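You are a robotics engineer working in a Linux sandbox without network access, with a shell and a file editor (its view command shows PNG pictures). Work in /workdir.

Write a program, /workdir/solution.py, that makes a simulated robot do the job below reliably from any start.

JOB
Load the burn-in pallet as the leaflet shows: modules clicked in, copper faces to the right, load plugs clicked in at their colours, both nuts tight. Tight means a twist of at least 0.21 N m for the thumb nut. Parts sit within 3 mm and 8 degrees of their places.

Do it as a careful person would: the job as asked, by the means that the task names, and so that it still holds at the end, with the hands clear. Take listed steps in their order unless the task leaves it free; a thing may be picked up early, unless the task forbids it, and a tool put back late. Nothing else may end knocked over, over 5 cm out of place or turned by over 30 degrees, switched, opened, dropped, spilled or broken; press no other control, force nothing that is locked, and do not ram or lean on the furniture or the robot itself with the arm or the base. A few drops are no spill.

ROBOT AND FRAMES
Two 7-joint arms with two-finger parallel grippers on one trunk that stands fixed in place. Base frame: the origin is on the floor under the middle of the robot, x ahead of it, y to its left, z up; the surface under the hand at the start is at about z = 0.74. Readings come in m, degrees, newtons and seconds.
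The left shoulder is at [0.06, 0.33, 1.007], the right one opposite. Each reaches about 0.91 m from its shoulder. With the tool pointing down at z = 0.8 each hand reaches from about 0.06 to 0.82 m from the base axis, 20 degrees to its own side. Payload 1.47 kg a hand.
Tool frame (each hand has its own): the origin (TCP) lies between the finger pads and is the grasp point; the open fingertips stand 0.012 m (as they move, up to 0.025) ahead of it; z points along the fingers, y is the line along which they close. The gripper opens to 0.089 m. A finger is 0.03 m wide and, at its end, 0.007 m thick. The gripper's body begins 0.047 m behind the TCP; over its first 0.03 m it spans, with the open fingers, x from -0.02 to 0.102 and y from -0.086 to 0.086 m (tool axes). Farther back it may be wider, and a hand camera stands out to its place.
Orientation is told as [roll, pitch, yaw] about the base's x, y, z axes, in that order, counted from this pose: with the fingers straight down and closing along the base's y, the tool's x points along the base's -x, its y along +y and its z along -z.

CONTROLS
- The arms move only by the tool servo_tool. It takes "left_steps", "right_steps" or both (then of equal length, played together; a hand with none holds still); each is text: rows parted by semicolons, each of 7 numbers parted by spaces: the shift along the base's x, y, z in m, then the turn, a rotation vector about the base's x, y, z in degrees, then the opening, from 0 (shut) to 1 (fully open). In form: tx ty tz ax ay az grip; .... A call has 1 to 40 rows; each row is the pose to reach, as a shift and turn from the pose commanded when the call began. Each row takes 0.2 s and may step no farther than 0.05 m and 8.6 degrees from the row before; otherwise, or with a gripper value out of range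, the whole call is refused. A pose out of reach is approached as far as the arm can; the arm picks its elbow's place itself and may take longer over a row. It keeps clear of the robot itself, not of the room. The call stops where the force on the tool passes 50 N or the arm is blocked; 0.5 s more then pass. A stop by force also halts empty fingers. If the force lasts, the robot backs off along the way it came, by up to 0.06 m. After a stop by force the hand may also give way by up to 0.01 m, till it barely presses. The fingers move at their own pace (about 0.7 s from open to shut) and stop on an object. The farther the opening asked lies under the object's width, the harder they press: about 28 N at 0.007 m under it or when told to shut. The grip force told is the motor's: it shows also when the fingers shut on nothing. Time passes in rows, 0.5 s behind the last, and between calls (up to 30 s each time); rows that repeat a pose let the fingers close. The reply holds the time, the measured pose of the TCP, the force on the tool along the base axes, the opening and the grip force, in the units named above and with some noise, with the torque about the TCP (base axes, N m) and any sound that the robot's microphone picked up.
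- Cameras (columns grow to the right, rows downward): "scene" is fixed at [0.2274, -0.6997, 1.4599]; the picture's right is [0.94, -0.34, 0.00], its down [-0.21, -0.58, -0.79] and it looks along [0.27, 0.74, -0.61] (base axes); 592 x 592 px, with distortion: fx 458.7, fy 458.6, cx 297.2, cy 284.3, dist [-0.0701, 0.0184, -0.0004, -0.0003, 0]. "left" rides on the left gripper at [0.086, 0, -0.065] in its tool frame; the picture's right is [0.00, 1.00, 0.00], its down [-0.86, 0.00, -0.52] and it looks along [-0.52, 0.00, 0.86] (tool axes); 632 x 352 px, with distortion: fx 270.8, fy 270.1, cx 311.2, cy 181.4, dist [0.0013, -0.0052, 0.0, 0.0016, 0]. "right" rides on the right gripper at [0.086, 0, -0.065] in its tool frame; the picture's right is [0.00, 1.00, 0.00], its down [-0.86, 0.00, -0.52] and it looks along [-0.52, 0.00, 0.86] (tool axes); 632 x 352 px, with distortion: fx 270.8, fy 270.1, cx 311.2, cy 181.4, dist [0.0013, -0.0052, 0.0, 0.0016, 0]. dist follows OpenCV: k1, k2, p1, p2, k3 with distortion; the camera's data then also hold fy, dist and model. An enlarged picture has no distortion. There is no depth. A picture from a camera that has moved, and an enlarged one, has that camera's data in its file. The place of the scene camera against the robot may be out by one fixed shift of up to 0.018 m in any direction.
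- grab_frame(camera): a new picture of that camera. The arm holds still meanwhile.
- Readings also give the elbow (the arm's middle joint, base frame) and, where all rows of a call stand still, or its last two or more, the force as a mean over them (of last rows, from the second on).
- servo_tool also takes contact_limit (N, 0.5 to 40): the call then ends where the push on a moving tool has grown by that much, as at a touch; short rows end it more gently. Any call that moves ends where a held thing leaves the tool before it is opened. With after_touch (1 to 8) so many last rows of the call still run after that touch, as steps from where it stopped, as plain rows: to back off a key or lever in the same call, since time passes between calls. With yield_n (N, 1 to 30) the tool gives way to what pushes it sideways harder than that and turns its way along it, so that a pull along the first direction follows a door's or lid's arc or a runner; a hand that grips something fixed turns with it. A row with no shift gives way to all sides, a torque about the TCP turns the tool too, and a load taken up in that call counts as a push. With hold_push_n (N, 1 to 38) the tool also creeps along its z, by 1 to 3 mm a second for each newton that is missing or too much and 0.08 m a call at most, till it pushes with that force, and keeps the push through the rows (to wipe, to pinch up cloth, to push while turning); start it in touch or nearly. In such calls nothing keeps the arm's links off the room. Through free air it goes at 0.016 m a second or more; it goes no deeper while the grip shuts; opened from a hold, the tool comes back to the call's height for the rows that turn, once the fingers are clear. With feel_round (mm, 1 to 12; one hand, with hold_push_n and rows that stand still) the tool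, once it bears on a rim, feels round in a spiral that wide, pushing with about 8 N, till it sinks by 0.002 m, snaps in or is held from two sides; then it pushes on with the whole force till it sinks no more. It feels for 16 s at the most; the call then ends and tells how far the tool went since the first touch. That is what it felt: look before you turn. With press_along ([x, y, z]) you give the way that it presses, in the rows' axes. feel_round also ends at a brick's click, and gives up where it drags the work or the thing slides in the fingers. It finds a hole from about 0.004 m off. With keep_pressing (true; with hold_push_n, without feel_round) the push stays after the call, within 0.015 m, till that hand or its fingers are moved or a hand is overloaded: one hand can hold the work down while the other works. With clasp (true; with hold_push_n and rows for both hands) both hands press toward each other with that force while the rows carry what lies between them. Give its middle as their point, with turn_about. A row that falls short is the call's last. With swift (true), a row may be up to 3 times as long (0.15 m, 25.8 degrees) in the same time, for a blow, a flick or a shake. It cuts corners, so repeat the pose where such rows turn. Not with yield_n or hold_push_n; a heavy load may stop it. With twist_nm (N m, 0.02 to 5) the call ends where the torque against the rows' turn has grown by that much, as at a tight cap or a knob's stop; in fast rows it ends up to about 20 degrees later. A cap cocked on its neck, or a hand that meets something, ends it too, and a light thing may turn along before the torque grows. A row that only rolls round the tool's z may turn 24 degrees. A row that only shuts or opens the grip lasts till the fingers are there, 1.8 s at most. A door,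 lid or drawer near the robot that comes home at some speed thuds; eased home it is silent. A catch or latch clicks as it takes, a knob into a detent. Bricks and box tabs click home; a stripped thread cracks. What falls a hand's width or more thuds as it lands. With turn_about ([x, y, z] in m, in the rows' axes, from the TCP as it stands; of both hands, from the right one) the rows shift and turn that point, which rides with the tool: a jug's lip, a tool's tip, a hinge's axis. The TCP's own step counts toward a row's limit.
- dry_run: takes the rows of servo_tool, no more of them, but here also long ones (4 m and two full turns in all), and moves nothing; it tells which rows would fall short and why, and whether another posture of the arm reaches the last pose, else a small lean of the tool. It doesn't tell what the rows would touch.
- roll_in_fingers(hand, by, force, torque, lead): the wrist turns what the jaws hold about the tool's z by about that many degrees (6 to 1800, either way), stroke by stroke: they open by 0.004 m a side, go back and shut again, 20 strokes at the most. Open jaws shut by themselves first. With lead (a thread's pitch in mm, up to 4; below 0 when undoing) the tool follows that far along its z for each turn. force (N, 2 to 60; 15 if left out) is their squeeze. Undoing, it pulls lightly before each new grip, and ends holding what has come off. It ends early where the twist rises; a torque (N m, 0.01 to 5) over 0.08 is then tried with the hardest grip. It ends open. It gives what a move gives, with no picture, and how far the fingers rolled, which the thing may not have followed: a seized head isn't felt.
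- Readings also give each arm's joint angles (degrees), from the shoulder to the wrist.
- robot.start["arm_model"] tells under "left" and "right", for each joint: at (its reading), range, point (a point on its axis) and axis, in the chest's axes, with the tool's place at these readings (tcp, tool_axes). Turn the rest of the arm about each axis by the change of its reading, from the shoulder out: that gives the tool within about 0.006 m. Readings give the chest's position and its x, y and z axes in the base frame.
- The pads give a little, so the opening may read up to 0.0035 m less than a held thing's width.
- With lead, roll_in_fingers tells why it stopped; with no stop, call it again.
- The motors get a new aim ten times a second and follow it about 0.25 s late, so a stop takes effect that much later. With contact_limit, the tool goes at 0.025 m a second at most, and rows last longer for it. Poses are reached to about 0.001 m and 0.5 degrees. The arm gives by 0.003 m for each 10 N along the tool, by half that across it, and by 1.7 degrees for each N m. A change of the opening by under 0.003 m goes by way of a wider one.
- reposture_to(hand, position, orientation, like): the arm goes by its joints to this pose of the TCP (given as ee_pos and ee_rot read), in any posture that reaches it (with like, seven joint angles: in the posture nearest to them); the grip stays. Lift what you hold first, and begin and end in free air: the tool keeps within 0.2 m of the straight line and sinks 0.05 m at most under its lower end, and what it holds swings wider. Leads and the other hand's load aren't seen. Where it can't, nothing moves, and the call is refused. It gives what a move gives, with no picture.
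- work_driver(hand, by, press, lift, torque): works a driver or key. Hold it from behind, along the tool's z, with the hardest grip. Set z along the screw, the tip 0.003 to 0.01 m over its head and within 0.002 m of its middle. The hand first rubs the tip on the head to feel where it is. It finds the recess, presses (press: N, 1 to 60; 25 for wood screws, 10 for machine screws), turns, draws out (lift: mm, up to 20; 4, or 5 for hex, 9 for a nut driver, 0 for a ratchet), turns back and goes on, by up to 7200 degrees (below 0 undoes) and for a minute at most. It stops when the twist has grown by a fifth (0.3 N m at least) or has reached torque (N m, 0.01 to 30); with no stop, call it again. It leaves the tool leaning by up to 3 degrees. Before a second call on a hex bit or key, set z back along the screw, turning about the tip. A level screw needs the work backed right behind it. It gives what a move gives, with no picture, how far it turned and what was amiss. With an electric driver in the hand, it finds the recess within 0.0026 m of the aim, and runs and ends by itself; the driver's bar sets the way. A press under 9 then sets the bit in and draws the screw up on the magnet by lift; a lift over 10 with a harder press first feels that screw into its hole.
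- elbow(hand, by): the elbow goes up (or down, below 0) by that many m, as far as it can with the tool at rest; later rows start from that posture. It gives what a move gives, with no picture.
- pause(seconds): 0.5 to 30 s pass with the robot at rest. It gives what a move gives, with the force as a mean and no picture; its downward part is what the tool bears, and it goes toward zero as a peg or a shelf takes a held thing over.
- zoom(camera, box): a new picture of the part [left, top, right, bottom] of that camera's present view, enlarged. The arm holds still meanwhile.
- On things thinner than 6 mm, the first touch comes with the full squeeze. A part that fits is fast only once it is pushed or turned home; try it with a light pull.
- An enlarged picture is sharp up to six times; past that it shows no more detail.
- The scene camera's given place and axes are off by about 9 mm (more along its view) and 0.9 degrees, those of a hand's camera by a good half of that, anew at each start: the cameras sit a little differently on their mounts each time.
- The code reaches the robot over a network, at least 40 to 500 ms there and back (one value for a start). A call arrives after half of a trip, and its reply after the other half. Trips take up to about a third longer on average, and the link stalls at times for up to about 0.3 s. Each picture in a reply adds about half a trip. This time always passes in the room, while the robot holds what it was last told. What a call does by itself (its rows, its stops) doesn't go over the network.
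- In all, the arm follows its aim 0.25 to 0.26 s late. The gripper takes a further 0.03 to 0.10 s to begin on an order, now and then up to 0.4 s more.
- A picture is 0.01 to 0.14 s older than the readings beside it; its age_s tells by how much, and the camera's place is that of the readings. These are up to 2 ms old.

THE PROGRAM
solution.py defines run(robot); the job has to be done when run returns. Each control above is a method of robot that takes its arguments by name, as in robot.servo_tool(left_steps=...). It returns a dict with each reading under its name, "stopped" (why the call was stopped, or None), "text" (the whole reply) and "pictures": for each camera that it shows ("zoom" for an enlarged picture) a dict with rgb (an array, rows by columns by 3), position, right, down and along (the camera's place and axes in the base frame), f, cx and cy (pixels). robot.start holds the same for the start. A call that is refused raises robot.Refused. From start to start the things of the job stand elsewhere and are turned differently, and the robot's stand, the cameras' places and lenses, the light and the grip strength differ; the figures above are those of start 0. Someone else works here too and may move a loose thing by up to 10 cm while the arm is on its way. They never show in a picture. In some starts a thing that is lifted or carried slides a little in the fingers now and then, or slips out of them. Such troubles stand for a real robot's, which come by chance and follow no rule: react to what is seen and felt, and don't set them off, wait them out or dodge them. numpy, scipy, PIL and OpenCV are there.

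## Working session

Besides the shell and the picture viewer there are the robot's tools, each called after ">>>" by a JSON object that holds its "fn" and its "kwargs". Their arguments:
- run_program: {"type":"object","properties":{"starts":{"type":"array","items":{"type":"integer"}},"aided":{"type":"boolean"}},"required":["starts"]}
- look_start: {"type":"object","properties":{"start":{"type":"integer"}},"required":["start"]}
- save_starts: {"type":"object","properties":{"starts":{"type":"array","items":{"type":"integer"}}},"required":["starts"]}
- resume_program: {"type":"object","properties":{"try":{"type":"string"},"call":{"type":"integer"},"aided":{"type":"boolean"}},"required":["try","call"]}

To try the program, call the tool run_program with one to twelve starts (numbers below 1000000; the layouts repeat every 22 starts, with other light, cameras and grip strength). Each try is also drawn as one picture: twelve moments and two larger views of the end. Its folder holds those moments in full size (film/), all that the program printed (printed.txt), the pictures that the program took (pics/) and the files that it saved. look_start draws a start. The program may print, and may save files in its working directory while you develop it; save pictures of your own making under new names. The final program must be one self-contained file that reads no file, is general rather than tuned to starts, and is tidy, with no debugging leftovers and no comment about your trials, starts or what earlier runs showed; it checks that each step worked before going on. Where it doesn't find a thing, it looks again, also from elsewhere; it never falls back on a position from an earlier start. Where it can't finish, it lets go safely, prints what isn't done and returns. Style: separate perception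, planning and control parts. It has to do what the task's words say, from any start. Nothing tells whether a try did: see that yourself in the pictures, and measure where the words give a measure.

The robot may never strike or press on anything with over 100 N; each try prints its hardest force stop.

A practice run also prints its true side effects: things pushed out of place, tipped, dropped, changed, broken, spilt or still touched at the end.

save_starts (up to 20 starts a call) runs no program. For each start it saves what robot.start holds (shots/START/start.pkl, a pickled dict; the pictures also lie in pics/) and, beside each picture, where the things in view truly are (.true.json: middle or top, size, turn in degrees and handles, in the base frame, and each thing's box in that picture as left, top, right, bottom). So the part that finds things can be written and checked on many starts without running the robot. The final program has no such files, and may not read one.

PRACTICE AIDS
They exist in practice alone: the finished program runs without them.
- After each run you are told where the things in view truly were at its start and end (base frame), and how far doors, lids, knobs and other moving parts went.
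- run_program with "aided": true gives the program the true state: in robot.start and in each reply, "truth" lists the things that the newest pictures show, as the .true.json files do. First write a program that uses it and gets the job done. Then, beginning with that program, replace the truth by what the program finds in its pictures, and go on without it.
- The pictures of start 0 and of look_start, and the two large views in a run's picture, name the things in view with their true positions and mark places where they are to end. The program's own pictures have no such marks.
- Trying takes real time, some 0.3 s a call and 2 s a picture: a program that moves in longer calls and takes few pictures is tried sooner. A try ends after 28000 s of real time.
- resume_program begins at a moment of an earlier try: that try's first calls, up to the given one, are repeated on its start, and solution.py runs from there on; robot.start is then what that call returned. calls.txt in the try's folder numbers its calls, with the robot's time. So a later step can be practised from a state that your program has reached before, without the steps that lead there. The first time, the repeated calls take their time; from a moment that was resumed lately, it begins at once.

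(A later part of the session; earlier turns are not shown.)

```bash
cd /workdir; cat src/52_mover.py src/54_scout.py src/58_job.py
```

```text
# =============================================================================
# Control: getting about
# =============================================================================


class Mishap(Exception):
    """A step did not work; the bench has to be looked at again round a point."""

    def __init__(self, what, where):
        super().__init__(what)
        self.where = np.array(where)


class Stuck(Exception):
    """The job cannot be finished."""


@dataclass
class Load:
    """A part in the fingers: its width, its pose in the tool frame, and that pose as the camera last saw it."""
    thing: Thing
    width: float
    held: Pose
    seen: Pose


class Mover:
    """Takes one hand at a time about the bench, with its load, while the other is parked."""

    def __init__(self, robot):
        self.arms = {hand: Arm(robot, hand) for hand in SHOULDER}
        self.arm = self.bench = self.load = None

    def surroundings(self):
        """The points that ride with the tool, the relief that they have to clear, and its floor."""
        arm, load = self.arm, self.load
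        points = hand_points(round(max(arm.opening, arm.width), 3), round(arm.width, 3))
        if load:
            points = np.vstack([points, load.held(part_points(load.thing.kind))])
        if not self.bench:
            return points, np.zeros(FINE_CHART.shape), ROUGH_FLOOR
        return points, self.bench.relief(ROUTE_MARGIN, without=[load.thing] if load else []), self.bench.floor

    def use(self, hand):
        if self.arm is not self.arms[hand]:
            self.park()
            self.arm = self.arms[hand]
        return self.arm

    def park(self):
        if self.arm:
            self._cross(PARKED[self.arm.hand])
            self.arm.jump(PARKED[self.arm.hand])
            self.arm = None

    def check_load(self):
        """Note where the load is now, or raise a mishap if it has left the fingers."""
        load = self.load
        if load:
            load.thing.pose = self.arm.pose * load.held
            if self.arm.width < load.width - 0.006:
                self.load = None
                self.bench.forget(load.thing)
                raise Mishap(f"the {load.thing} slipped out of the fingers", load.thing.middle)

    def _cross(self, goal):
        """Go over everything toward a pose; returns the pose reached, or None if the arm fell short."""
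        arm = self.arm
        path = plan_route(arm.hand, arm.target, arm.joints[6], goal, *self.surroundings())
        arrived = arm.follow(path + path[-1:])
        self.check_load()
        return path[-1] if arrived else None

    def go(self, goal):
        """Go to a pose in free air, feeling the way where that lies low."""
        arm = self.arm
        reached = self._cross(goal)
        if not reached:
            self.park()
            reached = self.use(arm.hand) and self._cross(goal)
        if not reached or (reached.gap(goal)[0] > 0.001 and not arm.creep([goal, goal])):
            self.check_load()
            self.rise()
            raise Mishap("the way is blocked", goal.p)
        self.check_load()

    def hover(self, tool, least=HOVER):
        """Go to just above a pose."""
        self.go(hover_over(tool, *self.surroundings(), least))

    def rise(self, least=0.0):
        """Go straight up until hand and load are clear of everything."""
        start = self.arm.target
        top = hover_over(start, *self.surroundings(), least)
        self.arm.follow([start.toward(top, 0.004 / max(top.p[2] - start.p[2], 0.004)), top, top], STEADY)
        self.check_load()

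    def look_from(self, pose):
        self.go(pose)
        return self.arm.look()
# =============================================================================
# Control: looking
# =============================================================================

WELL_CALIBRATED = 0.6
LOOK_DISTANCE, LOOK_REACH = 0.26, 0.17


class Scout:
    """Takes the cameras round and keeps the state of the bench true."""

    def __init__(self, mover):
        self.mover = mover

    @property
    def bench(self):
        return self.mover.bench

    def sweep(self, hand):
        arm, views = self.mover.use(hand), []
        arm.opening = 0.0
        for pose in sweep_poses(hand):
            arm.follow(swing_path(hand, arm.target, arm.joints[6], pose) + [pose, pose])
            views.append(arm.look())
        return views

    def survey(self):
        """Find the pallet, calibrate both cameras on it, and find all else."""
        for _ in range(3):
            sweeps = {hand: self.sweep(hand) for hand in SHOULDER}
            for views in sweeps.values():
                balance_white(views)
            views = sum(sweeps.values(), [])
            pallet, close_views = self.calibrate(sweeps, guess_pallet(views, ROUGH_FLOOR))
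            if pallet:
                self.mover.bench = Bench(pallet, read_labels(pallet, views + close_views))
                self.bench.map_surface(views)
                self.bench.search(views)
                self.bench.map_clutter(views)
                return
        raise Stuck("the pallet was not found")

    def calibrate(self, sweeps, guesses):
        """The pallet's pose and the views taken of it, once both cameras agree on it."""
        fits, views = {}, []
        for hand in reversed(sweeps):
            self.mover.use(hand).camera.shift[:] = 0.0
            close = [self.mover.look_from(pose) for pose in calibration_poses(hand, guesses[0])]
            fits[hand], support = calibrate(guesses, close, sweeps[hand])
            if support < WELL_CALIBRATED:
                return None, []
            guesses, views = [fits[hand]], views + close
        if farthest_move(PALLET, *fits.values()) > 0.005:
            return None, []
        pallet = Pose.toward(*fits.values(), 0.5)
        for hand, fit in fits.items():
            self.mover.arms[hand].camera.shift[:] = pallet.p - fit.p
        return pallet, views

    def look_round(self, point, count=3):
        """Views of a point from several sides, by the hand that holds a load or else the nearer one."""
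        mover = self.mover
        if not mover.load:
            distances = {hand: np.linalg.norm(point - SHOULDER[hand]) - 0.08 * (arm is mover.arm)
                         for hand, arm in mover.arms.items()}
            mover.use(min(distances, key=distances.get)).opening = 0.0
        point = np.array([*point[:2], self.bench.floor + 0.02])
        return [mover.look_from(pose) for pose in viewpoints(mover.arm.hand, point, LOOK_DISTANCE, count, *mover.surroundings())]

    def refresh(self, point):
        """Look again at all that lies round a point."""
        views = self.look_round(point)
        if not self.bench.follow_pallet(views):
            self.find_pallet()
        self.bench.update(views, point[:2] - LOOK_REACH, point[:2] + LOOK_REACH)

    def find_pallet(self):
        for _ in range(2):
            if self.bench.find_pallet(self.look_round(self.bench.pallet.middle)):
                return
        raise Stuck("the pallet was not found again")

    def find(self, wanted):
        """Look wherever something unknown lies, then all over the bench, until a test finds what is wanted."""
        for _ in range(2):
            for spot in self.bench.unknown_spots(LOOK_REACH / 2):
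                self.refresh(spot)
                if wanted():
                    return True
            self.bench.update(sum((self.sweep(hand) for hand in SHOULDER), []), *AREA)
            if wanted():
                return True
        return False

    def sight(self, thing, views):
        """Refit a thing to views; returns the change of its pose."""
        before = thing.pose
        if not self.bench.confirm(thing, views, shift=0.008, degrees=8.0):
            raise Mishap(f"the {thing} is not where it was", thing.middle)
        return thing.pose * before.inverse()
# =============================================================================
# Control: the job
# =============================================================================

SPARE_ATTEMPTS = 12


class Job:
    """The steps of the leaflet, in their order."""

    def __init__(self, robot):
        self.mover = Mover(robot)
        self.scout = Scout(self.mover)
        self.handler = Handler(self.mover, self.scout)
        self.tight = set()

    @property
    def bench(self):
        return self.mover.bench

    def do(self):
        for arm in self.mover.arms.values():
            arm.jump(PARKED[arm.hand])
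        self.scout.survey()
        for kind in PARTS:
            self.load_all(kind)
        self.tight = {nut for nut in self.bench.of_kind(NUT) if self.handler.retighten(nut)}

    def load_all(self, kind):
        mishap = None
        for _ in range(2 * PARTS[kind] + SPARE_ATTEMPTS):
            try:
                if mishap:
                    self.handler.free_hand()
                    self.scout.refresh(mishap.where)
                    mishap = None
                if not self.bench.empty_seats(kind):
                    return
                self.advance(kind)
            except Mishap as trouble:
                mishap = trouble
        raise Stuck(str(mishap or f"a {kind.name} cannot be brought to its seat"))

    def advance(self, kind):
        """Bring a part into the next seat, or nearer to it."""
        if not next_seat(self.bench, kind)[1] and not self.scout.find(lambda: next_seat(self.bench, kind)[1]):
            raise Stuck(f"a {kind.name} was not found")
        x, things = next_seat(self.bench, kind)
        plan = plan_next(self.bench, things, x)
        if not plan:
            raise Mishap(f"the {things[0]} cannot be reached", things[0].middle)
        self.handler.run(*plan, x)

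    def not_done(self):
        if not self.bench:
            return ["everything"]
        left = [f"{len(self.bench.empty_seats(kind))} x {kind.name}" for kind in PARTS if self.bench.empty_seats(kind)]
        return left + ["tightening the nuts"] * (len(self.tight) < PARTS[NUT])

    def finish(self):
        self.handler.free_hand()
        self.mover.park()


def run(robot):
    job = Job(robot)
    try:
        job.do()
    except (Stuck, Mishap, robot.Refused) as trouble:
        print(f"Stopped: {trouble}.")
    job.finish()
    print(f"Not done: {', '.join(job.not_done())}." if job.not_done() else "The pallet is loaded.")
```

```bash
cd /workdir; cat src/56_handler.py dev/harness.py dev/r.py dev/d.py dev/build.py
```

```text
# =============================================================================
# Control: handling a part
# =============================================================================

AS_PLANNED = 0.004
SEATED = 0.002
TIGHTENING_TORQUE = 0.3


class Handler:
    """Picks parts up, and puts them into their seats or down on the bench."""

    def __init__(self, mover, scout):
        self.mover, self.scout = mover, scout
        self.tightened = {}

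    @property
    def bench(self):
        return self.mover.bench

    @property
    def arm(self):
        return self.mover.arm

    def run(self, thing, carry, x):
        """Do one carry, toward the seat at x."""
        if not self.take_hold(thing, carry):
            return
        if carry.use == "slide":
            self.slide(carry)
            return
        self.mover.rise(0.02)
        if carry.use == "fit":
            self.fit(carry.place, x)
        else:
            self.set_down(carry.place)

    def take_hold(self, thing, carry):
        """Shut the fingers on a part; False if it lies too far from where the carry was planned for."""
        mover, before = self.mover, thing.pose
        if thing.kind is BAR:
            self.scout.sight(thing, self.scout.look_round(thing.middle, 2))
        arm = mover.use(carry.hand)
        arm.opening = carry.pick.opening
        mover.hover(thing.pose * before.inverse() * carry.pick.tool)
        self.scout.sight(thing, [arm.look()])
        if farthest_move(thing.kind, before, thing.pose) > AS_PLANNED:
            return False
        part, tool = (thing.pose * before.inverse() * pose for pose in (carry.pick.part, carry.pick.tool))
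        arm.creep([tool.raised(arm.target.p[2] - tool.p[2]), *(tool.raised(FINE * k) for k in (3, 2, 1, 0))])
        if arm.pose.p[2] > tool.p[2] + 0.0035:
            mover.rise()
            raise Mishap(f"the hand met something on its way to the {thing}", thing.middle)
        arm.set_fingers(0.0)
        view = arm.look()
        held = squared_by_pads(carry.grasp.inverse(), view.tool.inverse() * part)
        seen, support = pose_in_fingers(thing.kind, held, view, self.bench.covers(thing))
        if abs(arm.width - carry.width) > 0.003:
            arm.set_fingers(carry.pick.opening)
            mover.rise()
            raise Mishap(f"the fingers missed the {thing}", thing.middle)
        if support > SURE and farthest_move(thing.kind, held, seen) > AS_PLANNED:
            held = seen
        thing.holder = None
        mover.load = Load(thing, arm.width, held, seen if support > DOUBTFUL else held)
        return True

    def look_at_load(self):
        """Take a picture, and note how the load has slid in the fingers; returns the picture."""
        load, view = self.mover.load, self.arm.look()
        seen, support = pose_in_fingers(load.thing.kind, load.seen, view)
        if support > DOUBTFUL and farthest_move(load.thing.kind, load.seen, seen) > 0.0007:
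            load.held, load.seen = seen * load.seen.inverse() * load.held, seen
        self.mover.check_load()
        return view

    def line_up(self, stop, x=None):
        """Hover over a stop, on the bench or in the seat at x; returns it as load and pallet now are."""
        mover, load, pallet = self.mover, self.mover.load, self.bench.pallet
        kind = load.thing.kind
        for _ in range(5):
            before = pallet.pose
            mover.hover(stop.tool, HOVER if x is None else (FITTINGS[kind].entry + 10) * MM)
            view = self.look_at_load()
            if x is not None and not self.bench.follow_pallet([view]):
                self.scout.find_pallet()
            part = pallet.pose * before.inverse() * stop.part
            tool = part * load.held.inverse()
            if farthest_move(kind, stop.tool * load.held, part) < AS_PLANNED and tool.gap(stop.tool)[1] < 3:
                return Stop(part, tool, stop.opening, 0)
            planner = Planner(self.bench, load.thing)
            site = planner.site(part) if x is None else planner.seat(x)
            stop = site.stop_for(self.arm.hand, load.held.inverse(), load.width)
            if not stop:
                break
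        raise Mishap(f"the {load.thing} cannot be put down as it is held", load.thing.middle)

    def let_go(self, opening, pose, holder=None):
        thing, self.mover.load = self.mover.load.thing, None
        thing.pose, thing.holder = pose, holder
        self.arm.set_fingers(opening)
        self.mover.rise(HOVER)

    def set_down(self, stop):
        arm, load = self.arm, self.mover.load
        stop = self.line_up(stop)
        arm.creep([stop.tool.raised(arm.target.p[2] - stop.tool.p[2]), *(stop.tool.raised(FINE * k) for k in range(3, -3, -1))])
        self.mover.check_load()
        if arm.pose.p[2] > stop.tool.p[2] + 0.006:
            self.mover.rise(HOVER)
            raise Mishap(f"the {load.thing} met something on its way down", stop.part.p)
        self.let_go(stop.opening, stop.part)

    def slide(self, carry):
        shift = carry.place.part.p - carry.pick.part.p
        arm, thing = self.arm, self.mover.load.thing
        start = arm.target
        arm.creep([start.raised(0.001), start.raised(0.001).shifted(shift), start.shifted(shift)], force=8.0)
        self.let_go(carry.place.opening, thing.pose.shifted((arm.target.p - start.p) * (1, 1, 0)))

    def fit(self, stop, x):
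        thing = self.mover.load.thing
        fitting = FITTINGS[thing.kind]
        for _ in range(3):
            stop = self.line_up(stop, x)
            if self.insert(stop.tool, fitting):
                if thing.kind is NUT:
                    self.screw_on(stop, x)
                else:
                    self.let_go(stop.opening, stop.part, self.bench.pallet)
                self.check_seated(thing)
                return
            self.mover.rise(fitting.entry * MM)
        raise Mishap(f"the {thing} does not go in", thing.middle)

    def insert(self, tool, fitting):
        """Lower the load into its seat, feeling for the way in where it bears on a rim; True once it is home."""
        arm, clicks, entry = self.arm, self.arm.clicks, fitting.entry * MM

        def height():
            self.mover.check_load()
            return arm.pose.p[2] - tool.p[2]

        def is_home():
            return height() < 2 * SEATED and arm.clicks > clicks if fitting.clicks else height() < SEATED

        way = [entry + FINE * k for k in range(3, -3, -1) if entry + FINE * k > 3 * FINE] + [FINE * k for k in range(3, -3, -1)]
        arm.creep([tool.raised(level) for level in (arm.target.p[2] - tool.p[2], *way)])
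        for _ in range(3):
            if is_home():
                break
            if height() < SEATED:
                arm.press(fitting.push, rows=8)
                return arm.clicks > clicks or self.is_fast()
            before = height()
            arm.press(fitting.push, feel_round=4)
            if not is_home() and height() > SEATED:
                arm.creep([arm.target.raised(level - height()) for level in way if level < height()])
            if height() > before - 0.001:
                break
        return is_home()

    def is_fast(self):
        """Try the load with a light pull."""
        start = self.arm.target
        held_back = not self.arm.creep([start.raised(0.001 * k) for k in range(1, 7)], force=2.5)
        self.arm.creep([start])
        return held_back

    def tighten(self, turns):
        """Turn the nut between the fingers until it is tight, by so many turns at most; True if it got tight."""
        left = 360.0 * turns
        while left > 30:
            rolled, tight = self.arm.roll(min(left, 1800), TIGHTENING_TORQUE)
            left -= max(rolled, 90)
            if tight:
                return True
        return False

    def screw_on(self, stop, x):
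        arm, nut, pallet = self.arm, self.mover.load.thing, self.bench.pallet
        way = FITTINGS[NUT].z - TIGHT_NUT_Z
        tight = self.tighten(way / THREAD_PITCH + 2)
        self.tightened[nut] = arm.hand, pallet.pose.inverse() * stop.tool.raised(-way * MM), stop.opening
        self.let_go(stop.opening, stop.part.raised(-way * MM), pallet)

    def retighten(self, nut):
        """Try a seated nut again; True if it is tight."""
        hand, tool, opening = self.tightened[nut]
        arm, pallet = self.mover.use(hand), self.bench.pallet
        arm.opening = opening
        for _ in range(2):
            self.mover.hover(pallet.pose * tool)
            if self.bench.follow_pallet([arm.look()]):
                break
            self.scout.find_pallet()
        tool = pallet.pose * tool
        tight = arm.creep([tool.raised(arm.target.p[2] - tool.p[2]), *(tool.raised(FINE * k) for k in (3, 2, 1, 0))])
        tight = tight and self.tighten(2)
        self.mover.rise(HOVER)
        return tight

    def check_seated(self, thing):
        if not (self.bench.shows(thing, [self.arm.look()]) or self.bench.shows(thing, self.scout.look_round(thing.middle))):
            self.bench.forget(thing)
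            raise Mishap(f"the {thing} is not in its seat", thing.middle)

    def free_hand(self):
        """Put whatever is held down on the bare bench."""
        mover = self.mover
        for _ in range(3):
            load = mover.load
            stop = load and Planner(self.bench, load.thing).set_down(self.arm.hand, load.held.inverse(), load.width)
            if stop:
                try:
                    self.set_down(stop)
                except Mishap:
                    continue


# ---- development harness (not part of the final program) ----
import os as _os, pickle as _pickle, time as _time, traceback as _tb, functools as _ft
np.set_printoptions(precision=1, suppress=True, linewidth=220)
_KINDS = {k.name: k for k in (PALLET, RACK, *PARTS)}


def _f(v):
    if isinstance(v, Pose): return 'P(%s y%.1f t%.1f)' % (' '.join('%.1f' % x for x in v.p * 1e3), split_rotation(v.R)[1] if v.R[2, 2] < 0 else v.yaw, min(tilt_of(v.R), 180 - tilt_of(v.R)))
    if isinstance(v, Thing): return '%s@%s' % (v, _f(v.pose))
    if isinstance(v, Stop): return 'Stop(%s o%.0f L%d)' % (_f(v.tool), v.opening * 1e3, v.lean)
    if isinstance(v, Carry): return 'Carry(%s %s w%.0f c%.1f %s %s)' % (v.use, v.hand, v.width * 1e3, v.cost, _f(v.pick), _f(v.place))
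    if isinstance(v, Kind): return v.name
    if isinstance(v, (float, np.floating)): return '%.3f' % v
    if isinstance(v, np.ndarray): return str(v * 1e3) if v.size < 5 else 'arr'
    if isinstance(v, (list, tuple)): return '[%s]' % ' '.join(map(_f, v)) if len(v) < 4 else '[%d]' % len(v)
    if isinstance(v, (str, int, bool, np.bool_, np.integer)) or v is None: return str(v)
    return '.'


def _d(a, b, about=np.zeros(3)):
    return 'd%s r%s' % ((b(about) - a(about)) * 1e3, rotation_vector(b.R @ a.R.T))


class _Spy:
    def __init__(s, robot):
        s.r, s.start, s.Refused, s.n, s.t = robot, robot.start, robot.Refused, 0, 0
        s.f, s.rec, s.truth, s.job, s.t0 = open('log.txt', 'w'), open('replies.pkl', 'wb'), [], None, _time.time()

    def log(s, *a): print(*a, file=s.f, flush=True)

    def __getattr__(s, name):
        def call(**kw):
            s.n += 1
            try: r = getattr(s.r, name)(**kw)
            except s.Refused as e:
                s.log('  #%d %s REFUSED %s' % (s.n, name, e)); raise
            _pickle.dump((s.n, name, kw, {k: v for k, v in r.items() if k not in ('pictures', 'arm_model')}), s.rec); s.rec.flush()
            if r.get('truth'): s.truth = r['truth']
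            h = kw.get('hand') or kw.get('camera') or ('left' if 'left_steps' in kw else 'right')
            if name == 'zoom': s.log('  #%d zoom %s' % (s.n, h[0])); return r
            s.t = r['time_s']
            rows = kw.get(h + '_steps', '').count(';') + 1
            opts = ' '.join('%s=%s' % (k[:7], v) for k, v in kw.items() if k in ('contact_limit', 'hold_push_n', 'feel_round', 'by', 'twist_nm'))
            more = [l[:150] for l in r['text'].split('\n') if not l.startswith(('left_', 'right_', 'chest', 'time_s', 'left joints', 'right joints', 'stops so far', 'truth'))]
            more = [l.replace('the force on the tool changed by as much as was asked; the commanded pose now lies on the row\'s line, as far along as the tool got', 'TOUCH')[:130] for l in more]
            s.log('  #%d %.0fs %s %s n%d %s' % (s.n, s.t, name[:5], h[0], rows, opts), np.array(r[h + '_ee_pos']) * 1e3, r[h + '_ee_rot'], 'F', np.array(r.get(h + '_mean force') or r[h + '_force']), 'w%.1f' % (r[h + '_gripper_width'] * 1e3), 'q', np.int32(r[h + '_joint angles']) if name[:5] == 'repos' or rows > 12 else '', more or '')
            return r
        return call


def _state(job):
    B, m = job.bench, job.mover
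    return dict(floor=B.floor, sockets=B.sockets, surface=np.packbits(B.surface), leaflets=np.uint8(B.leaflets * 500), clutter=np.uint8(B.clutter * 500 + .5),
                things=[(x.kind.name, x.pose.p, x.pose.R, x.colour, x.holder and x.holder.kind.name) for x in B.things], active=m.arm and m.arm.hand,
                arms={h: dict(mount=(a.camera.mount.p, a.camera.mount.R), shift=a.camera.shift, gains=a.camera.gains, aim=(a.aim.p, a.aim.R), doubt=a.doubt, opening=a.opening, offsets=a.offsets) for h, a in m.arms.items()})


def _restore(job, D):
    th, m = D['things'], job.mover
    B = m.bench = Bench(Pose(*th[0][1:3]), D['sockets']); B.floor = D['floor']
    B.surface = np.unpackbits(D['surface'])[:B.surface.size].reshape(B.surface.shape) > 0
    B.leaflets, B.clutter = np.float32(D['leaflets']) / 500, np.float32(D['clutter']) / 500
    things = [Thing(_KINDS[name], Pose(p, R), c) for name, p, R, c, h in th[1:]]
    B.things += things
    for t, e in zip(things, th[1:]): t.holder = B.of_kind(_KINDS[e[4]])[0] if e[4] else None
    for h, a in m.arms.items():
        d = D['arms'][h]; a.camera.mount, a.camera.shift, a.camera.gains = Pose(*d['mount']), d['shift'], d['gains']
        a.aim, a.doubt, a.opening, a.offsets = Pose(*d['aim']), d['doubt'], d['opening'], d['offsets']
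    m.arm = D['active'] and m.arms[D['active']]


def _trace(spy, owner, name, after=None):
    fn = owner[name] if isinstance(owner, dict) else getattr(owner, name)

    @_ft.wraps(fn)
    def traced(*a, **kw):
        t0, args = _time.process_time(), a if isinstance(owner, dict) else a[1:]
        text = ' '.join(_f(v) for v in args)
        if after is None: spy.log('>', name, text)
        try: r = fn(*a, **kw)
        except (Mishap, Stuck) as e:
            if not hasattr(e, 'told'): e.told = 1; spy.log('!! MISHAP', e, _f(getattr(e, 'where', None)))
            raise
        if after: 
            more = after(r, *a)
            if more is not None: spy.log('  =', name, more, 'cpu%.1f' % (_time.process_time() - t0))
        return r
    owner.__setitem__(name, traced) if isinstance(owner, dict) else setattr(owner, name, traced)


_real_run = run


def run(robot):
    spy, G = _Spy(robot), globals()
    spy.n = DEV.get('call', 0) if robot.start['time_s'] > 0 else 0

    def truth_of(kind, pose):
        near = [(np.linalg.norm((pose(kind.middle) - t['centre'])[:2]), i) for i, t in enumerate(spy.truth) if kind.name in t['name']]
        if not near or min(near)[0] > .12: return ''
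        t = spy.truth[min(near)[1]]
        return 'truth-est %s yaw %s tilt %s' % ((t['centre'] - pose(kind.middle)) * 1e3, t.get('yaw'), t.get('tilt'))
    for owner, names in ((Handler, ('run', 'take_hold', 'fit', 'set_down', 'slide', 'screw_on', 'retighten', 'free_hand', 'is_fast')), (Scout, ('survey', 'refresh', 'find', 'find_pallet', 'look_round')), (Mover, ('park',))):
        for name in names: _trace(spy, owner, name)
    _trace(spy, G, 'calibrate', lambda r, g, c, o: '%s mount %s' % (_f(r), _d(Pose(), c[0].camera.mount)))
    _trace(spy, G, 'plan_next', lambda r, *a: _f(a[2]))
    _trace(spy, G, 'pose_in_fingers', lambda r, kind, held, *a: '%s sup %.2f' % (_d(held, r[0], kind.middle), r[1]))
    _trace(spy, G, 'squared_by_pads', lambda r, planned, actual: 'actual %s kept %s' % (_d(planned, actual), _d(planned, r)))
    _trace(spy, Handler, 'insert', lambda r, h, tool, f: '%s off %s clicks %d' % (r, (h.bench.pallet.pose.R.T @ (h.arm.pose.p - tool.p)) * 1e3, h.arm.clicks))
    _trace(spy, Handler, 'tighten', lambda r, *a: r)
    _trace(spy, Bench, 'search', lambda r, B, *a: 'missing %s found %s' % ([k.name for k in B.missing()], ' '.join('%s:%.2f%s' % (t.kind.name[-4:], m, '*' * (t in B.things)) for m, t in sorted(r, key=lambda e: -e[0]) if m > .3)))
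    last = {}
    settle, follow = G['settle_on_edges'], Bench.follow_pallet
    def settle_spy(*a, **kw):
        last['fit'] = settle(*a, **kw); last['from'] = a[1]; return last['fit']
    G['settle_on_edges'] = settle_spy
    told = lambda r, B, t, v, *a: '%s %s views %d match %.2f %s %s' % (t, r, len(v), last['fit'][1], _d(last['from'], last['fit'][0], t.kind.middle), truth_of(t.kind, last['fit'][0]))
    _trace(spy, Bench, 'confirm', told); _trace(spy, Bench, 'shows', told)
    def follow_spy(B, views):
        before = B.pallet.pose; r = follow(B, views); c = B.covers(B.pallet)
        spy.log('  = follow_pallet', r, _d(before, B.pallet.pose), 'sup %.2f n %d' % (edge_support(PALLET.shape, B.pallet.pose, views, c), sum(s.count for s in scan_edges(PALLET.shape, B.pallet.pose, views, MM, c))))
        return r
    Bench.follow_pallet = follow_spy
    advance, do = Job.advance, Job.do
    def advance_spy(job, kind):
        spy.log('== ADVANCE', kind.name, 'call', spy.n, 't %.0f real %.0f cpu %.0f' % (spy.t, _time.time() - spy.t0, _time.process_time()))
        _pickle.dump(_state(job), open('state_%d.pkl' % spy.n, 'wb'))
        DEV['count'] = DEV.get('count', 0) + 1
        if kind.name == DEV.get('until') or DEV['count'] > DEV.get('most', 999): raise Stuck('dev stop')
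        return advance(job, kind)
    Job.advance = advance_spy
    if robot.start['time_s'] > 0:
        Scout.survey = lambda self: None
        def do_resumed(job):
            _restore(job, _pickle.load(open('/workdir/runs/%s/state_%d.pkl' % (DEV['try'], DEV['call']), 'rb')))
            replies = open('/workdir/runs/%s/replies.pkl' % DEV['try'], 'rb')
            while True:
                n, name, kw, r = _pickle.load(replies)
                if name != 'zoom':
                    for a in job.mover.arms.values(): a.reply = r
                if n >= DEV['call']: break
            jump, Arm.jump = Arm.jump, lambda *a: setattr(Arm, 'jump', jump) if a[0].hand == 'right' else None
            do(job)
        Job.do = do_resumed
        if 'left_ee_pos' not in robot.start: spy.start = dict(robot.start, **{h + k: v for h in SHOULDER for k, v in (('_ee_pos', [0, 0, 0]), ('_ee_rot', [0, 0, 0]))})
    try: _real_run(spy)
    except Exception:
        spy.log(_tb.format_exc()); print('CRASH', _tb.format_exc()[-600:])
    spy.log('== END t %.0f real %.0f cpu %.0f' % (spy.t, _time.time() - spy.t0, _time.process_time()))
"""Offline access to a try's recorded calls (development)."""
from d import *
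import glob,json,os
from PIL import Image
class Try:
    def __init__(s,name):
        s.dir=glob.glob('/workdir/runs/%s'%name)[0]; s.calls={}
        f=open(s.dir+'/replies.pkl','rb')
        try:
            while True: n,name,kw,r=pickle.load(f); s.calls[n]=(name,kw,r)
        except (EOFError,pickle.UnpicklingError): pass
        s.states=sorted(int(p.split('_')[-1][:-4]) for p in glob.glob(s.dir+'/state_*.pkl'))
    def state(s,n):
        k=max([k for k in s.states if k<=n] or s.states[:1]); return pickle.load(open(s.dir+'/state_%d.pkl'%k,'rb'))
    def bench(s,n):
        D=s.state(n);th=D['things'];B=Bench(Pose(*th[0][1:3]),D['sockets']);B.floor=D['floor']
        B.surface=np.unpackbits(D['surface'])[:B.surface.size].reshape(B.surface.shape)>0
        B.leaflets,B.clutter=np.float32(D['leaflets'])/500,np.float32(D['clutter'])/500
        things=[Thing(KINDS[name],Pose(p,R),c) for name,p,R,c,h in th[1:]];B.things+=things
        for t,e in zip(things,th[1:]): t.holder=B.of_kind(KINDS[e[4]])[0] if e[4] else None
        return B
    def view(s,n):
        hand=s.calls[n][1]['camera'];d=s.state(n)['arms'][hand]
        files=sorted(glob.glob(s.dir+'/pics/*_zoom.json'),key=lambda p:int(os.path.basename(p).split('_')[0]));zs=[k for k in s.calls if s.calls[k][0]=='zoom']
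        p=files[zs.index(n)+len(files)-len(zs) if zs[0]>10 else zs.index(n)];pic=json.load(open(p));pic['rgb']=np.array(Image.open(p[:-4]+'png').convert('RGB'))
        k=max(k for k in s.calls if k<n and s.calls[k][0]!='zoom')
        return View(pic,Camera(Pose(*d['mount']),d['shift'],d['gains']),s.calls[k][2][hand+'_gripper_width'])
    def truth(s,n): return s.calls[n][2].get('truth')
def save(ims,cols=2,name='/tmp/m.png'):
    h=max(i.shape[0] for i in ims);w=max(i.shape[1] for i in ims);rows=-(-len(ims)//cols)
    out=np.zeros((h*rows,w*cols,3),np.uint8)
    for k,i in enumerate(ims): out[k//cols*h:k//cols*h+i.shape[0],k%cols*w:k%cols*w+i.shape[1]]=i
    Image.fromarray(out).save(name)
"""Offline data access (development)."""
import sys,pickle,time; sys.path.insert(0,'/workdir/dev')
from load import load
load(globals())
from sheet import sheet
def data(n):
    S=pickle.load(open('/workdir/data/shots%d.pkl'%n,'rb'));T=pickle.load(open('/workdir/data/truth%d.pkl'%n,'rb'))
    cams={h:Camera() for h in('left','right')}
    return [View(s,cams[s['cam']],.0888) for s in S],T,cams
def draw(view,things,scale=1,covers=()):
    im=cv2.resize(view.rgb,None,fx=scale,fy=scale,interpolation=cv2.INTER_CUBIC)
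    for shape,pose in things:
        P=pose(shape.edges_from(pose.inverse()(view.pose.p))[0]);P=P[view.sees(P,covers)]
        for u,v in view.project(P)[0]: cv2.circle(im,(int(((u+.5)*scale-.5)*16),int(((v+.5)*scale-.5)*16)),10,(255,0,255),-1,cv2.LINE_AA,4)
    return im
def calibrated(n):
    V,T,cams=data(n);r,m=pickle.load(open('/workdir/data/cal.pkl','rb'))[n]
    for h in cams: cams[h].mount=Pose(*m[h])
    return V,T,cams,Pose(*r[0]).toward(Pose(*r[1]),.5)
def prepared(n):
    V,T,cams,P=calibrated(n);r,m=pickle.load(open('/workdir/data/cal.pkl','rb'))[n]
    for i,h in enumerate(cams): cams[h].shift=P.p-r[i][0]; balance_white(V[10*i:10*i+6])
    return V,T,cams,P
KINDS={k.name:k for k in (PALLET,RACK,*PARTS)}
def bench_of(n):
    D=pickle.load(open('/workdir/data/bench%d.pkl'%n,'rb'));th=D['things']
    B=Bench(Pose(*th[0][1:3]),D['sockets']);B.surface,B.leaflets,B.clutter=D['surface'],D['leaflets'],D['clutter']
    for name,p,R,c,h in th[1:]: B.things.append(Thing(KINDS[name],Pose(p,R),c,B.of_kind(RACK)[0] if h else None))
    return B
def crop(view,thing,size=44,scale=3,over=True,label=''):
    u,v=view.project(thing.middle)[0];im=draw(view,[(thing.kind.shape,thing.pose)] if over else [],scale)
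    im=cv2.getRectSubPix(im,(2*size*scale,2*size*scale),(float(u*scale),float(v*scale)));cv2.putText(im,label,(3,14),0,.5,(255,255,0),1);return im
"""build.py [final | key=value ...]: joins the source parts into solution.py (with the harness unless final)."""
import glob,sys
text='\n\n'.join(open(f).read().rstrip()+'\n' for f in sorted(glob.glob('/workdir/src/*.py')))
if sys.argv[1:]!=['final']:
    dev={k:int(v) if v.isdigit() else v for k,v in (a.split('=') for a in sys.argv[1:])}
    text="import os; os.environ['OPENBLAS_NUM_THREADS']='1'\n"+text+'\nDEV=%r\n'%dev+open('/workdir/dev/harness.py').read()
open('/workdir/solution.py','w').write(text); print(text.count('\n'),'lines')
```

```bash
cd /workdir; cat runs/016_start0/log.txt | cut -c1-230 | sed -n 45,150p; cat dev/q3.py; cat dev/q2.py; cat dev/load.py
```

```text
  #40 zoom l
  #41 76s servo l n17  [624.3 156.4 925.6] [0.2, 4.8, -120.8] F [-0.7 -0.5  0.2] w0.0 q [  0  25  22  91 -15  63  86] 
  #42 zoom l
  #43 80s servo l n15  [657.4 103.3 894.7] [-0.1, -10.1, 159.1] F [-0.2  0.8 -0.3] w0.0 q [  5  52  31  54 -23  88   9] 
  #44 zoom l
  #45 84s servo l n15  [598.1  85.1 925.7] [-0.1, 5.0, 79.2] F [-1.1 -0.8  0.3] w0.0 q [-20  37  56  90 -27  67 -60] 
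  #46 zoom l
  = calibrate [P(603.8 121.6 739.2 y-91.0 t0.0) 0.813] mount d[-1.9 -6.4  7. ] r[-0.4 -0.   0.3] cpu2.1
  = search missing ['sleeve'] found rack:0.94*  bar:0.92*  nut:0.87* sink:0.86* sink:0.81* sink:0.79* dule:0.78*  nut:0.77* dule:0.76* sink:0.74* dule:0.74* plug:0.73* dule:0.73* plug:0.71* sink:0.71* dule:0.71* eeve:0.63* plug:0.
== ADVANCE power module call 46 t 84 real 171 cpu 41
  = plan_next 104 cpu3.4
> run power module@P(650.1 356.9 739.8 y-94.7 t0.0) Carry(fit left w20 c2.4 Stop(P(643.8 357.4 781.9 y175.3 t30.0) o36 L0) Stop(P(620.8 17.7 799.9 y179.0 t30.0) o36 L0)) 104
> take_hold power module@P(650.1 356.9 739.8 y-94.7 t0.0) Carry(fit left w20 c2.4 Stop(P(643.8 357.4 781.9 y175.3 t30.0) o36 L0) Stop(P(620.8 17.7 799.9 y179.0 t30.0) o36 L0))
  #47 119s servo l n19  [643.4 358.4 890.6] [-0.2, 30.0, 175.3] F [-0.8  0.7  0.1] w36.0 q [-38  16  34 126 -16  10   2] 
  #48 122s servo l n13 contact=3.0 [644.1 357.1 834.4] [-0.2, 30.0, 175.2] F [ 0.3 -0.1 -0.1] w36.0 q [-27  22  21 127 -24   2   9] 
  #49 zoom l
  = confirm power module True views 1 match 0.76 d[ 3.2 -0.8  0. ] r[0.  0.  0.1] truth-est [-3.3  0.9  0.2] yaw -95.0 tilt 0 cpu0.1
  #50 126s servo l n14 contact=3.0 [646.5 356.7 781. ] [-0.2, 30.0, 175.2] F [-0.2  0.2 -0.4] w36.0 q [-17  30  10 125 -27  -4  12] 
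  #51 127s servo l n2  [646.9 356.8 782.1] [-0.2, 30.0, 175.2] F [-0.2  0.1  0.2] w19.9 q  
  #52 zoom l
  = squared_by_pads actual d[ 0.3 -0.   1. ] r[-0.1  0.  -0.2] kept d[0.3 0.  1. ] r[0. 0. 0.] cpu0.0
  = pose_in_fingers d[-1.3  0.  -5.8] r[-0.  -1.5  0. ] sup 0.56 cpu0.0
  #53 129s servo l n5  [647.5 356.1 805.9] [-0.2, 30.0, 175.2] F [-0.4 -0.6 -0.6] w19.9 q  
> fit Stop(P(620.8 17.7 799.9 y179.0 t30.0) o36 L0) 104
  #54 133s servo l n12  [620.6  17.4 899.6] [0.1, 30.1, 179.0] F [ 0.2  0.1 -1.8] w19.9 q  
  #55 136s servo l n12 contact=3.0 [621.1  18.5 847. ] [0.0, 30.0, 179.0] F [-0.1 -0.8 -1. ] w19.9 q  
  #56 zoom l
  = pose_in_fingers d[-0.1 -0.  -0.5] r[-0.  -0.8  0. ] sup 0.57 cpu0.0
  = follow_pallet True d[-0.2 -0.1  0. ] r[0. 0. 0.] sup 0.90 n 461
  #57 138s servo l n5  [624.4  17.  899.7] [0.0, 32.3, 179.0] F [-0.2  0.1 -0.8] w19.9 q  
  #58 141s servo l n11 contact=3.0 [624.1  18.  849.6] [-0.1, 32.3, 179.0] F [-0.5 -0.3 -1.1] w19.9 q  
  #59 zoom l
  = pose_in_fingers d[ 0.  -0.  -0.2] r[ 0.  -0.3  0. ] sup 0.56 cpu0.0
  = follow_pallet True d[ 0.  -0.2  0. ] r[0. 0. 0.] sup 0.88 n 459
  #60 144s servo l n20 contact=3.0 [623.7  17.6 812.8] [-0.1, 32.2, 179.1] F [-1.1  0.1 -1.8] w19.9 q [ 16  33  15 106 -65  24  83] ["stopped in row 12 (left hand): the force on the tool changed by as much as was asked; the comman
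  #61 148s servo l n3 hold_pu=20 feel_ro=4 [623.9  17.6 799.3] [-0.1, 32.2, 179.0] F [-2.4  1.4  7.7] w19.9 q  ['the left tool went since the first touch: [0.001, 0.0002, -0.0103]', 'heard: snap', 'stopped in row 3 (left hand): it
  = insert True off [ 0.  -0.2  3.9] clicks 1 cpu0.0
  #62 149s servo l n2  [623.9  17.6 799.4] [-0.2, 32.2, 179.0] F [-0.1 -0.   0.1] w30.5 q  
  #63 152s servo l n11  [624.3  16.7 871.3] [-0.2, 32.2, 179.0] F [-0.3  0.4  0.6] w30.5 q  
  #64 zoom l
  = shows power module True views 1 match 0.76 d[ 0.7 -0.5  0. ] r[0. 0. 0.] truth-est [0.1 0.1 0.2] yaw -91.0 tilt 0 cpu0.0
== ADVANCE power module call 64 t 152 real 272 cpu 46
  = plan_next 52 cpu1.7
> run power module@P(657.1 455.6 739.8 y-101.0 t0.0) Carry(fit left w20 c0.3 Stop(P(657.1 455.6 780.3 y169.0 t0.0) o36 L0) Stop(P(628.0 69.4 798.3 y179.1 t0.0) o36 L0)) 52
> take_hold power module@P(657.1 455.6 739.8 y-101.0 t0.0) Carry(fit left w20 c0.3 Stop(P(657.1 455.6 780.3 y169.0 t0.0) o36 L0) Stop(P(628.0 69.4 798.3 y179.1 t0.0) o36 L0))
  #65 158s servo l n13  [658.  457.  887.8] [0.0, 0.1, 168.8] F [-0.4  0.   0.7] w36.4 q [-33  34  27  86 -17  63 -13] 
  #66 161s servo l n14 contact=3.0 [657.5 456.1 824.6] [0.0, 0.1, 168.8] F [ 0.3 -0.2  0.3] w36.4 q [-33  39  27  90 -20  55 -10] 
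  #67 zoom l
  = confirm power module True views 1 match 0.42 d[-0.1 -0.6  0. ] r[ 0.   0.  -0.1] truth-est [-0.   0.   0.2] yaw -101.0 tilt 0 cpu0.1
  #68 164s servo l n12 contact=3.0 [657.7 454.7 779.7] [0.0, 0.1, 168.7] F [ 0.  -0.1  0.6] w36.4 q  
  #69 166s servo l n2  [657.7 454.8 780. ] [0.0, 0.2, 168.8] F [ 0.  -0.   0.2] w20.2 q  
  #70 zoom l
  = squared_by_pads actual d[-0.9 -0.   0.2] r[ 0.  -0.1 -0.1] kept d[-0.9  0.   0.2] r[ 0.  -0.1  0. ] cpu0.0
  = pose_in_fingers d[-5.3  0.   3. ] r[ 0.  -2.2 -0. ] sup 0.48 cpu0.6
  #71 168s servo l n4  [656.8 455.  799.5] [0.0, 0.1, 168.8] F [ 0.7  0.1 -0.6] w20.2 q  
> fit Stop(P(628.0 69.4 798.3 y179.1 t0.0) o36 L0) 52
  #72 171s servo l n14  [629.1  68.5 898.9] [0.0, -0.1, 178.9] F [ 0.7 -0.9 -1.2] w20.2 q [  1  38  32  80 -21  67  35] 
  #73 175s servo l n15 contact=3.0 [628.1  69.1 832.3] [-0.1, -0.1, 179.0] F [ 0.2  0.  -0.6] w20.2 q [  2  42  30  85 -23  59  37] 
  #74 zoom l
  = pose_in_fingers d[ 7.7 -0.  14.1] r[-0.  39.1 -0. ] sup 0.50 cpu0.6
  = follow_pallet True d[0.6 0.2 0. ] r[0. 0. 0.] sup 0.81 n 706
!! MISHAP the power module cannot be put down as it is held [631.5  68.9 801.5]
> free_hand 
> set_down Stop(P(433.7 -57.6 787.3 y-60.0 t39.0) o30 L0)
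  #75 183s servo l n25  [433.2 -56.8 935.7] [0.2, -39.1, -60.0] F [ 0.1 -0.7 -2.1] w20.2 q [  7   0  41 136  53   8 118] 
  #76 188s servo l n25 contact=3.0 [434.1 -57.9 819.4] [-0.3, -39.3, -59.8] F [ 0.1 -0.9 -2.2] w20.2 q [-12  41  70 133  61 -28  89] 
  #77 zoom l
  = pose_in_fingers d[-6.5 -0.  -9.6] r[  0.  -34.1  -0. ] sup 0.52 cpu0.2
  #78 192s servo l n10  [441.3 -69.6 920.4] [-0.3, -5.2, -59.8] F [ 0.3 -1.1 -1.8] w20.2 q  
  #79 197s servo l n23 contact=3.0 [440.5 -70.4 813.8] [-0.3, -5.3, -59.8] F [ 0.  -0.1 -1.2] w20.2 q [ 27  25  20 113 -11  37 173] 
  #80 zoom l
  = pose_in_fingers d[ 3.6 -0.   6.1] r[-0.  25.2 -0. ] sup 0.48 cpu0.6
  #81 201s servo l n9  [436.2 -60.7 925.9] [-0.2, -29.8, -60.0] F [-0.6 -0.2 -0.5] w20.2 q  
  #82 206s servo l n24 contact=3.0 [436.2 -60.9 815.8] [0.1, -30.2, -60.1] F [ 1.1 -0.3 -0.4] w20.2 q [ 20  19  27 135  23  -2 140] 
  #83 zoom l
  = pose_in_fingers d[-3.8  0.  -5.8] r[  0.  -25.2  -0. ] sup 0.48 cpu0.4
  #84 209s servo l n9  [441.3 -69.7 918.3] [-0.2, -5.0, -59.8] F [-1.  -0.4 -0.7] w20.2 q  
  #85 214s servo l n22 contact=3.0 [440.9 -70.1 814.6] [-0.2, -5.1, -59.8] F [ 0.6 -1.2 -1.2] w20.2 q [ 28  25  19 113 -10  38 173] 
  #86 zoom l
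  = pose_in_fingers d[ 5.5 -0.  12.3] r[-0.  34.5 -0. ] sup 0.49 cpu0.5
  #87 218s servo l n10  [432.6 -54.9 936.9] [-0.2, -39.6, -59.8] F [-0.4  0.1 -0.9] w20.2 q  
  #88 224s servo l n25 contact=3.0 [433.  -54.5 821.2] [-0.2, -39.6, -59.9] F [ 0.2 -0.2  0. ] w20.2 q [ 30  19  20 124 123   1  44] 
  #89 zoom l
  = pose_in_fingers d[ -5.7  -0.  -12.2] r[ -0.  -37.8   0. ] sup 0.52 cpu0.2
!! MISHAP the power module cannot be put down as it is held [440.6 -68.2 802.9]
> set_down Stop(P(436.0 -71.1 785.2 y-90.0 t2.3) o36 L0)
  #90 228s servo l n14  [436.6 -70.6 922.3] [-0.1, -1.5, -90.0] F [-1.1  1.2 -1.4] w20.2 q [ 23  18  25 103  -7  59 141] 
  #91 233s servo l n23 contact=3.0 [436.3 -70.9 814.4] [-0.1, -1.5, -90.0] F [ 0.7  0.1 -1.4] w20.2 q [ 26  27  22 109 -12  44 145] 
  #92 zoom l
  = pose_in_fingers d[ 3.6 -0.   8.5] r[-0.  30.8 -0. ] sup 0.49 cpu0.3
!! MISHAP the power module cannot be put down as it is held [436.1 -70.8 784. ]
> set_down Stop(P(428.2 -58.5 787.2 y-60.0 t32.6) o36 L0)
  #93 237s servo l n13  [428.7 -57.9 931.1] [-0.1, -32.6, -59.8] F [ 0.1  0.3 -0.8] w20.2 q [ 21   0  25 135  29  13 140] 
  #94 243s servo l n24 contact=3.0 [427.9 -58.4 816.9] [-0.1, -32.6, -59.8] F [ 0.3 -0.9 -1. ] w20.2 q [ 15  20  36 136  41  -7 124] 
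  #95 zoom l
  = pose_in_fingers d[-3.7 -0.  -8.6] r[ -0.  -27.7   0. ] sup 0.50 cpu0.1
  #96 246s servo l n9  [435.  -70.1 919.2] [0.0, -4.6, -59.8] F [ 0.1  0.7 -0.2] w20.2 q  
  #97 251s servo l n22 contact=3.0 [435.2 -69.6 814.9] [0.0, -4.6, -59.9] F [ 0.1  0.2 -1.2] w20.2 q [ 28  24  18 113 -10  38 173] 
  #98 zoom l
  = pose_in_fingers d[ 5.4  0.  12.1] r[ 0.  34.3  0. ] sup 0.49 cpu0.3
  #99 254s servo l n10  [426.1 -54.8 935.6] [0.0, -39.0, -59.9] F [ 0.5 -0.4 -1.3] w20.2 q  
  #100 260s servo l n25 contact=3.0 [427.  -55.1 818.1] [-0.1, -39.1, -59.9] F [-0.3  0.3 -0.9] w20.2 q [ 34  18  16 124 123   2  45] 
  #101 zoom l
  = pose_in_fingers d[ -5.6   0.  -12. ] r[ -0.  -34.2   0. ] sup 0.54 cpu0.1
  #102 263s servo l n10  [435.2 -69.7 920.9] [-0.1, -4.9, -60.0] F [ 0.4 -0.9 -1. ] w20.2 q  
  #103 269s servo l n23 contact=3.0 [434.4 -69.5 814.2] [-0.1, -5.0, -60.0] F [ 0.1  0.6 -1. ] w20.2 q [ 27  24  19 114 -11  38 174] 
from r import *
def finger_shape(width):
    s=Shape(1.0);tip=fingertip(width)/MM;w=width/MM/2
    for side in SIDES:
        s.line((15.5,side*(w+1),tip),(15.5,side*(w+6),tip),Z_AXIS,X_AXIS,contrast=BRIGHTER)
        s.line((15.5,side*(w+7),tip-2),(15.5,side*(w+7),tip-10),side*Y_AXIS,X_AXIS,contrast=BRIGHTER)
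    s.solid((0,0,-200),(1,1,-199))
    return s.finish()
ims=[]
for n in (1,5):
    V,T,cams,P=prepared(n)
    for i in (1,11):
        v=V[i];sh=finger_shape(v.width);im=cv2.resize(v.rgb,None,fx=5,fy=5,interpolation=cv2.INTER_CUBIC)
        im=np.uint8(255*(im/255.)**.6)
        for u,w in v.project(v.tool(sh.edges[:,:3]))[0]: cv2.circle(im,(int(((u+.5)*5-.5)*16),int(((w+.5)*5-.5)*16)),16,(255,0,255),-1,cv2.LINE_AA,4)
        for side in SIDES:
            u,w=v.project(v.tool(np.array([15.5,side*47,10])*MM))[0];ims.append(cv2.getRectSubPix(im,(400,400),(float(u*5),float(w*5+60))))
T=Try('016_start0')
for n in (6,8,24,26):
    n=min(k for k in T.calls if k>=n and T.calls[k][0]=='zoom');v=T.view(n);sh=finger_shape(v.width);im=cv2.resize(v.rgb,None,fx=5,fy=5,interpolation=cv2.INTER_CUBIC);im=np.uint8(255*(im/255.)**.6)
    for u,w in v.project(v.tool(sh.edges[:,:3]))[0]: cv2.circle(im,(int(((u+.5)*5-.5)*16),int(((w+.5)*5-.5)*16)),16,(255,0,255),-1,cv2.LINE_AA,4)
    u,w=v.project(v.tool(np.array([15.5,0,24])*MM))[0];ims.append(cv2.getRectSubPix(im,(400,400),(float(u*5),float(w*5+100))))
save(ims,4)
from r import *
T=Try('016_start0');B=T.bench(46)
near=lambda x,y:min(B.things,key=lambda t:np.linalg.norm(t.middle[:2]-(x,y)))
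for n,t in ((49,near(.65,.357)),(67,near(.657,.455))):
    v=T.view(n);cov=B.covers(t);sh=t.kind.shape
    fr=slack((.008,.008,0),(0,0,8))
    p=search_shape(sh,t.pose,[v],fr,cov);print('search',(p.p-t.pose.p)*1e3,p.yaw-t.pose.yaw)
    for dx in np.arange(-2,5,.8):
        p=fit_shape(sh,t.pose.shifted(np.array([dx,-.7,0])*1e-3),[v],fr,covers=cov);print('%.1f'%dx,(p.p-t.pose.p)*1e3,'%.2f %.2f'%(edge_support(sh,p,[v],cov),tone_support(sh,p,[v],cov)))
    pts,tones=sh.spots_from(t.pose.inverse()(v.pose.p));print(tones,v.colours_at(t.pose(pts)))
"""Executes the source parts into the importing module (development)."""
import os,glob
os.environ['OPENBLAS_NUM_THREADS']='1'
def load(ns,skip=()):
    for f in sorted(glob.glob('/workdir/src/*.py')):
        if not any(k in f for k in skip): exec(compile(open(f).read(),f,'exec'),ns)
    ns['np'].set_printoptions(precision=4,suppress=True,linewidth=200)
```

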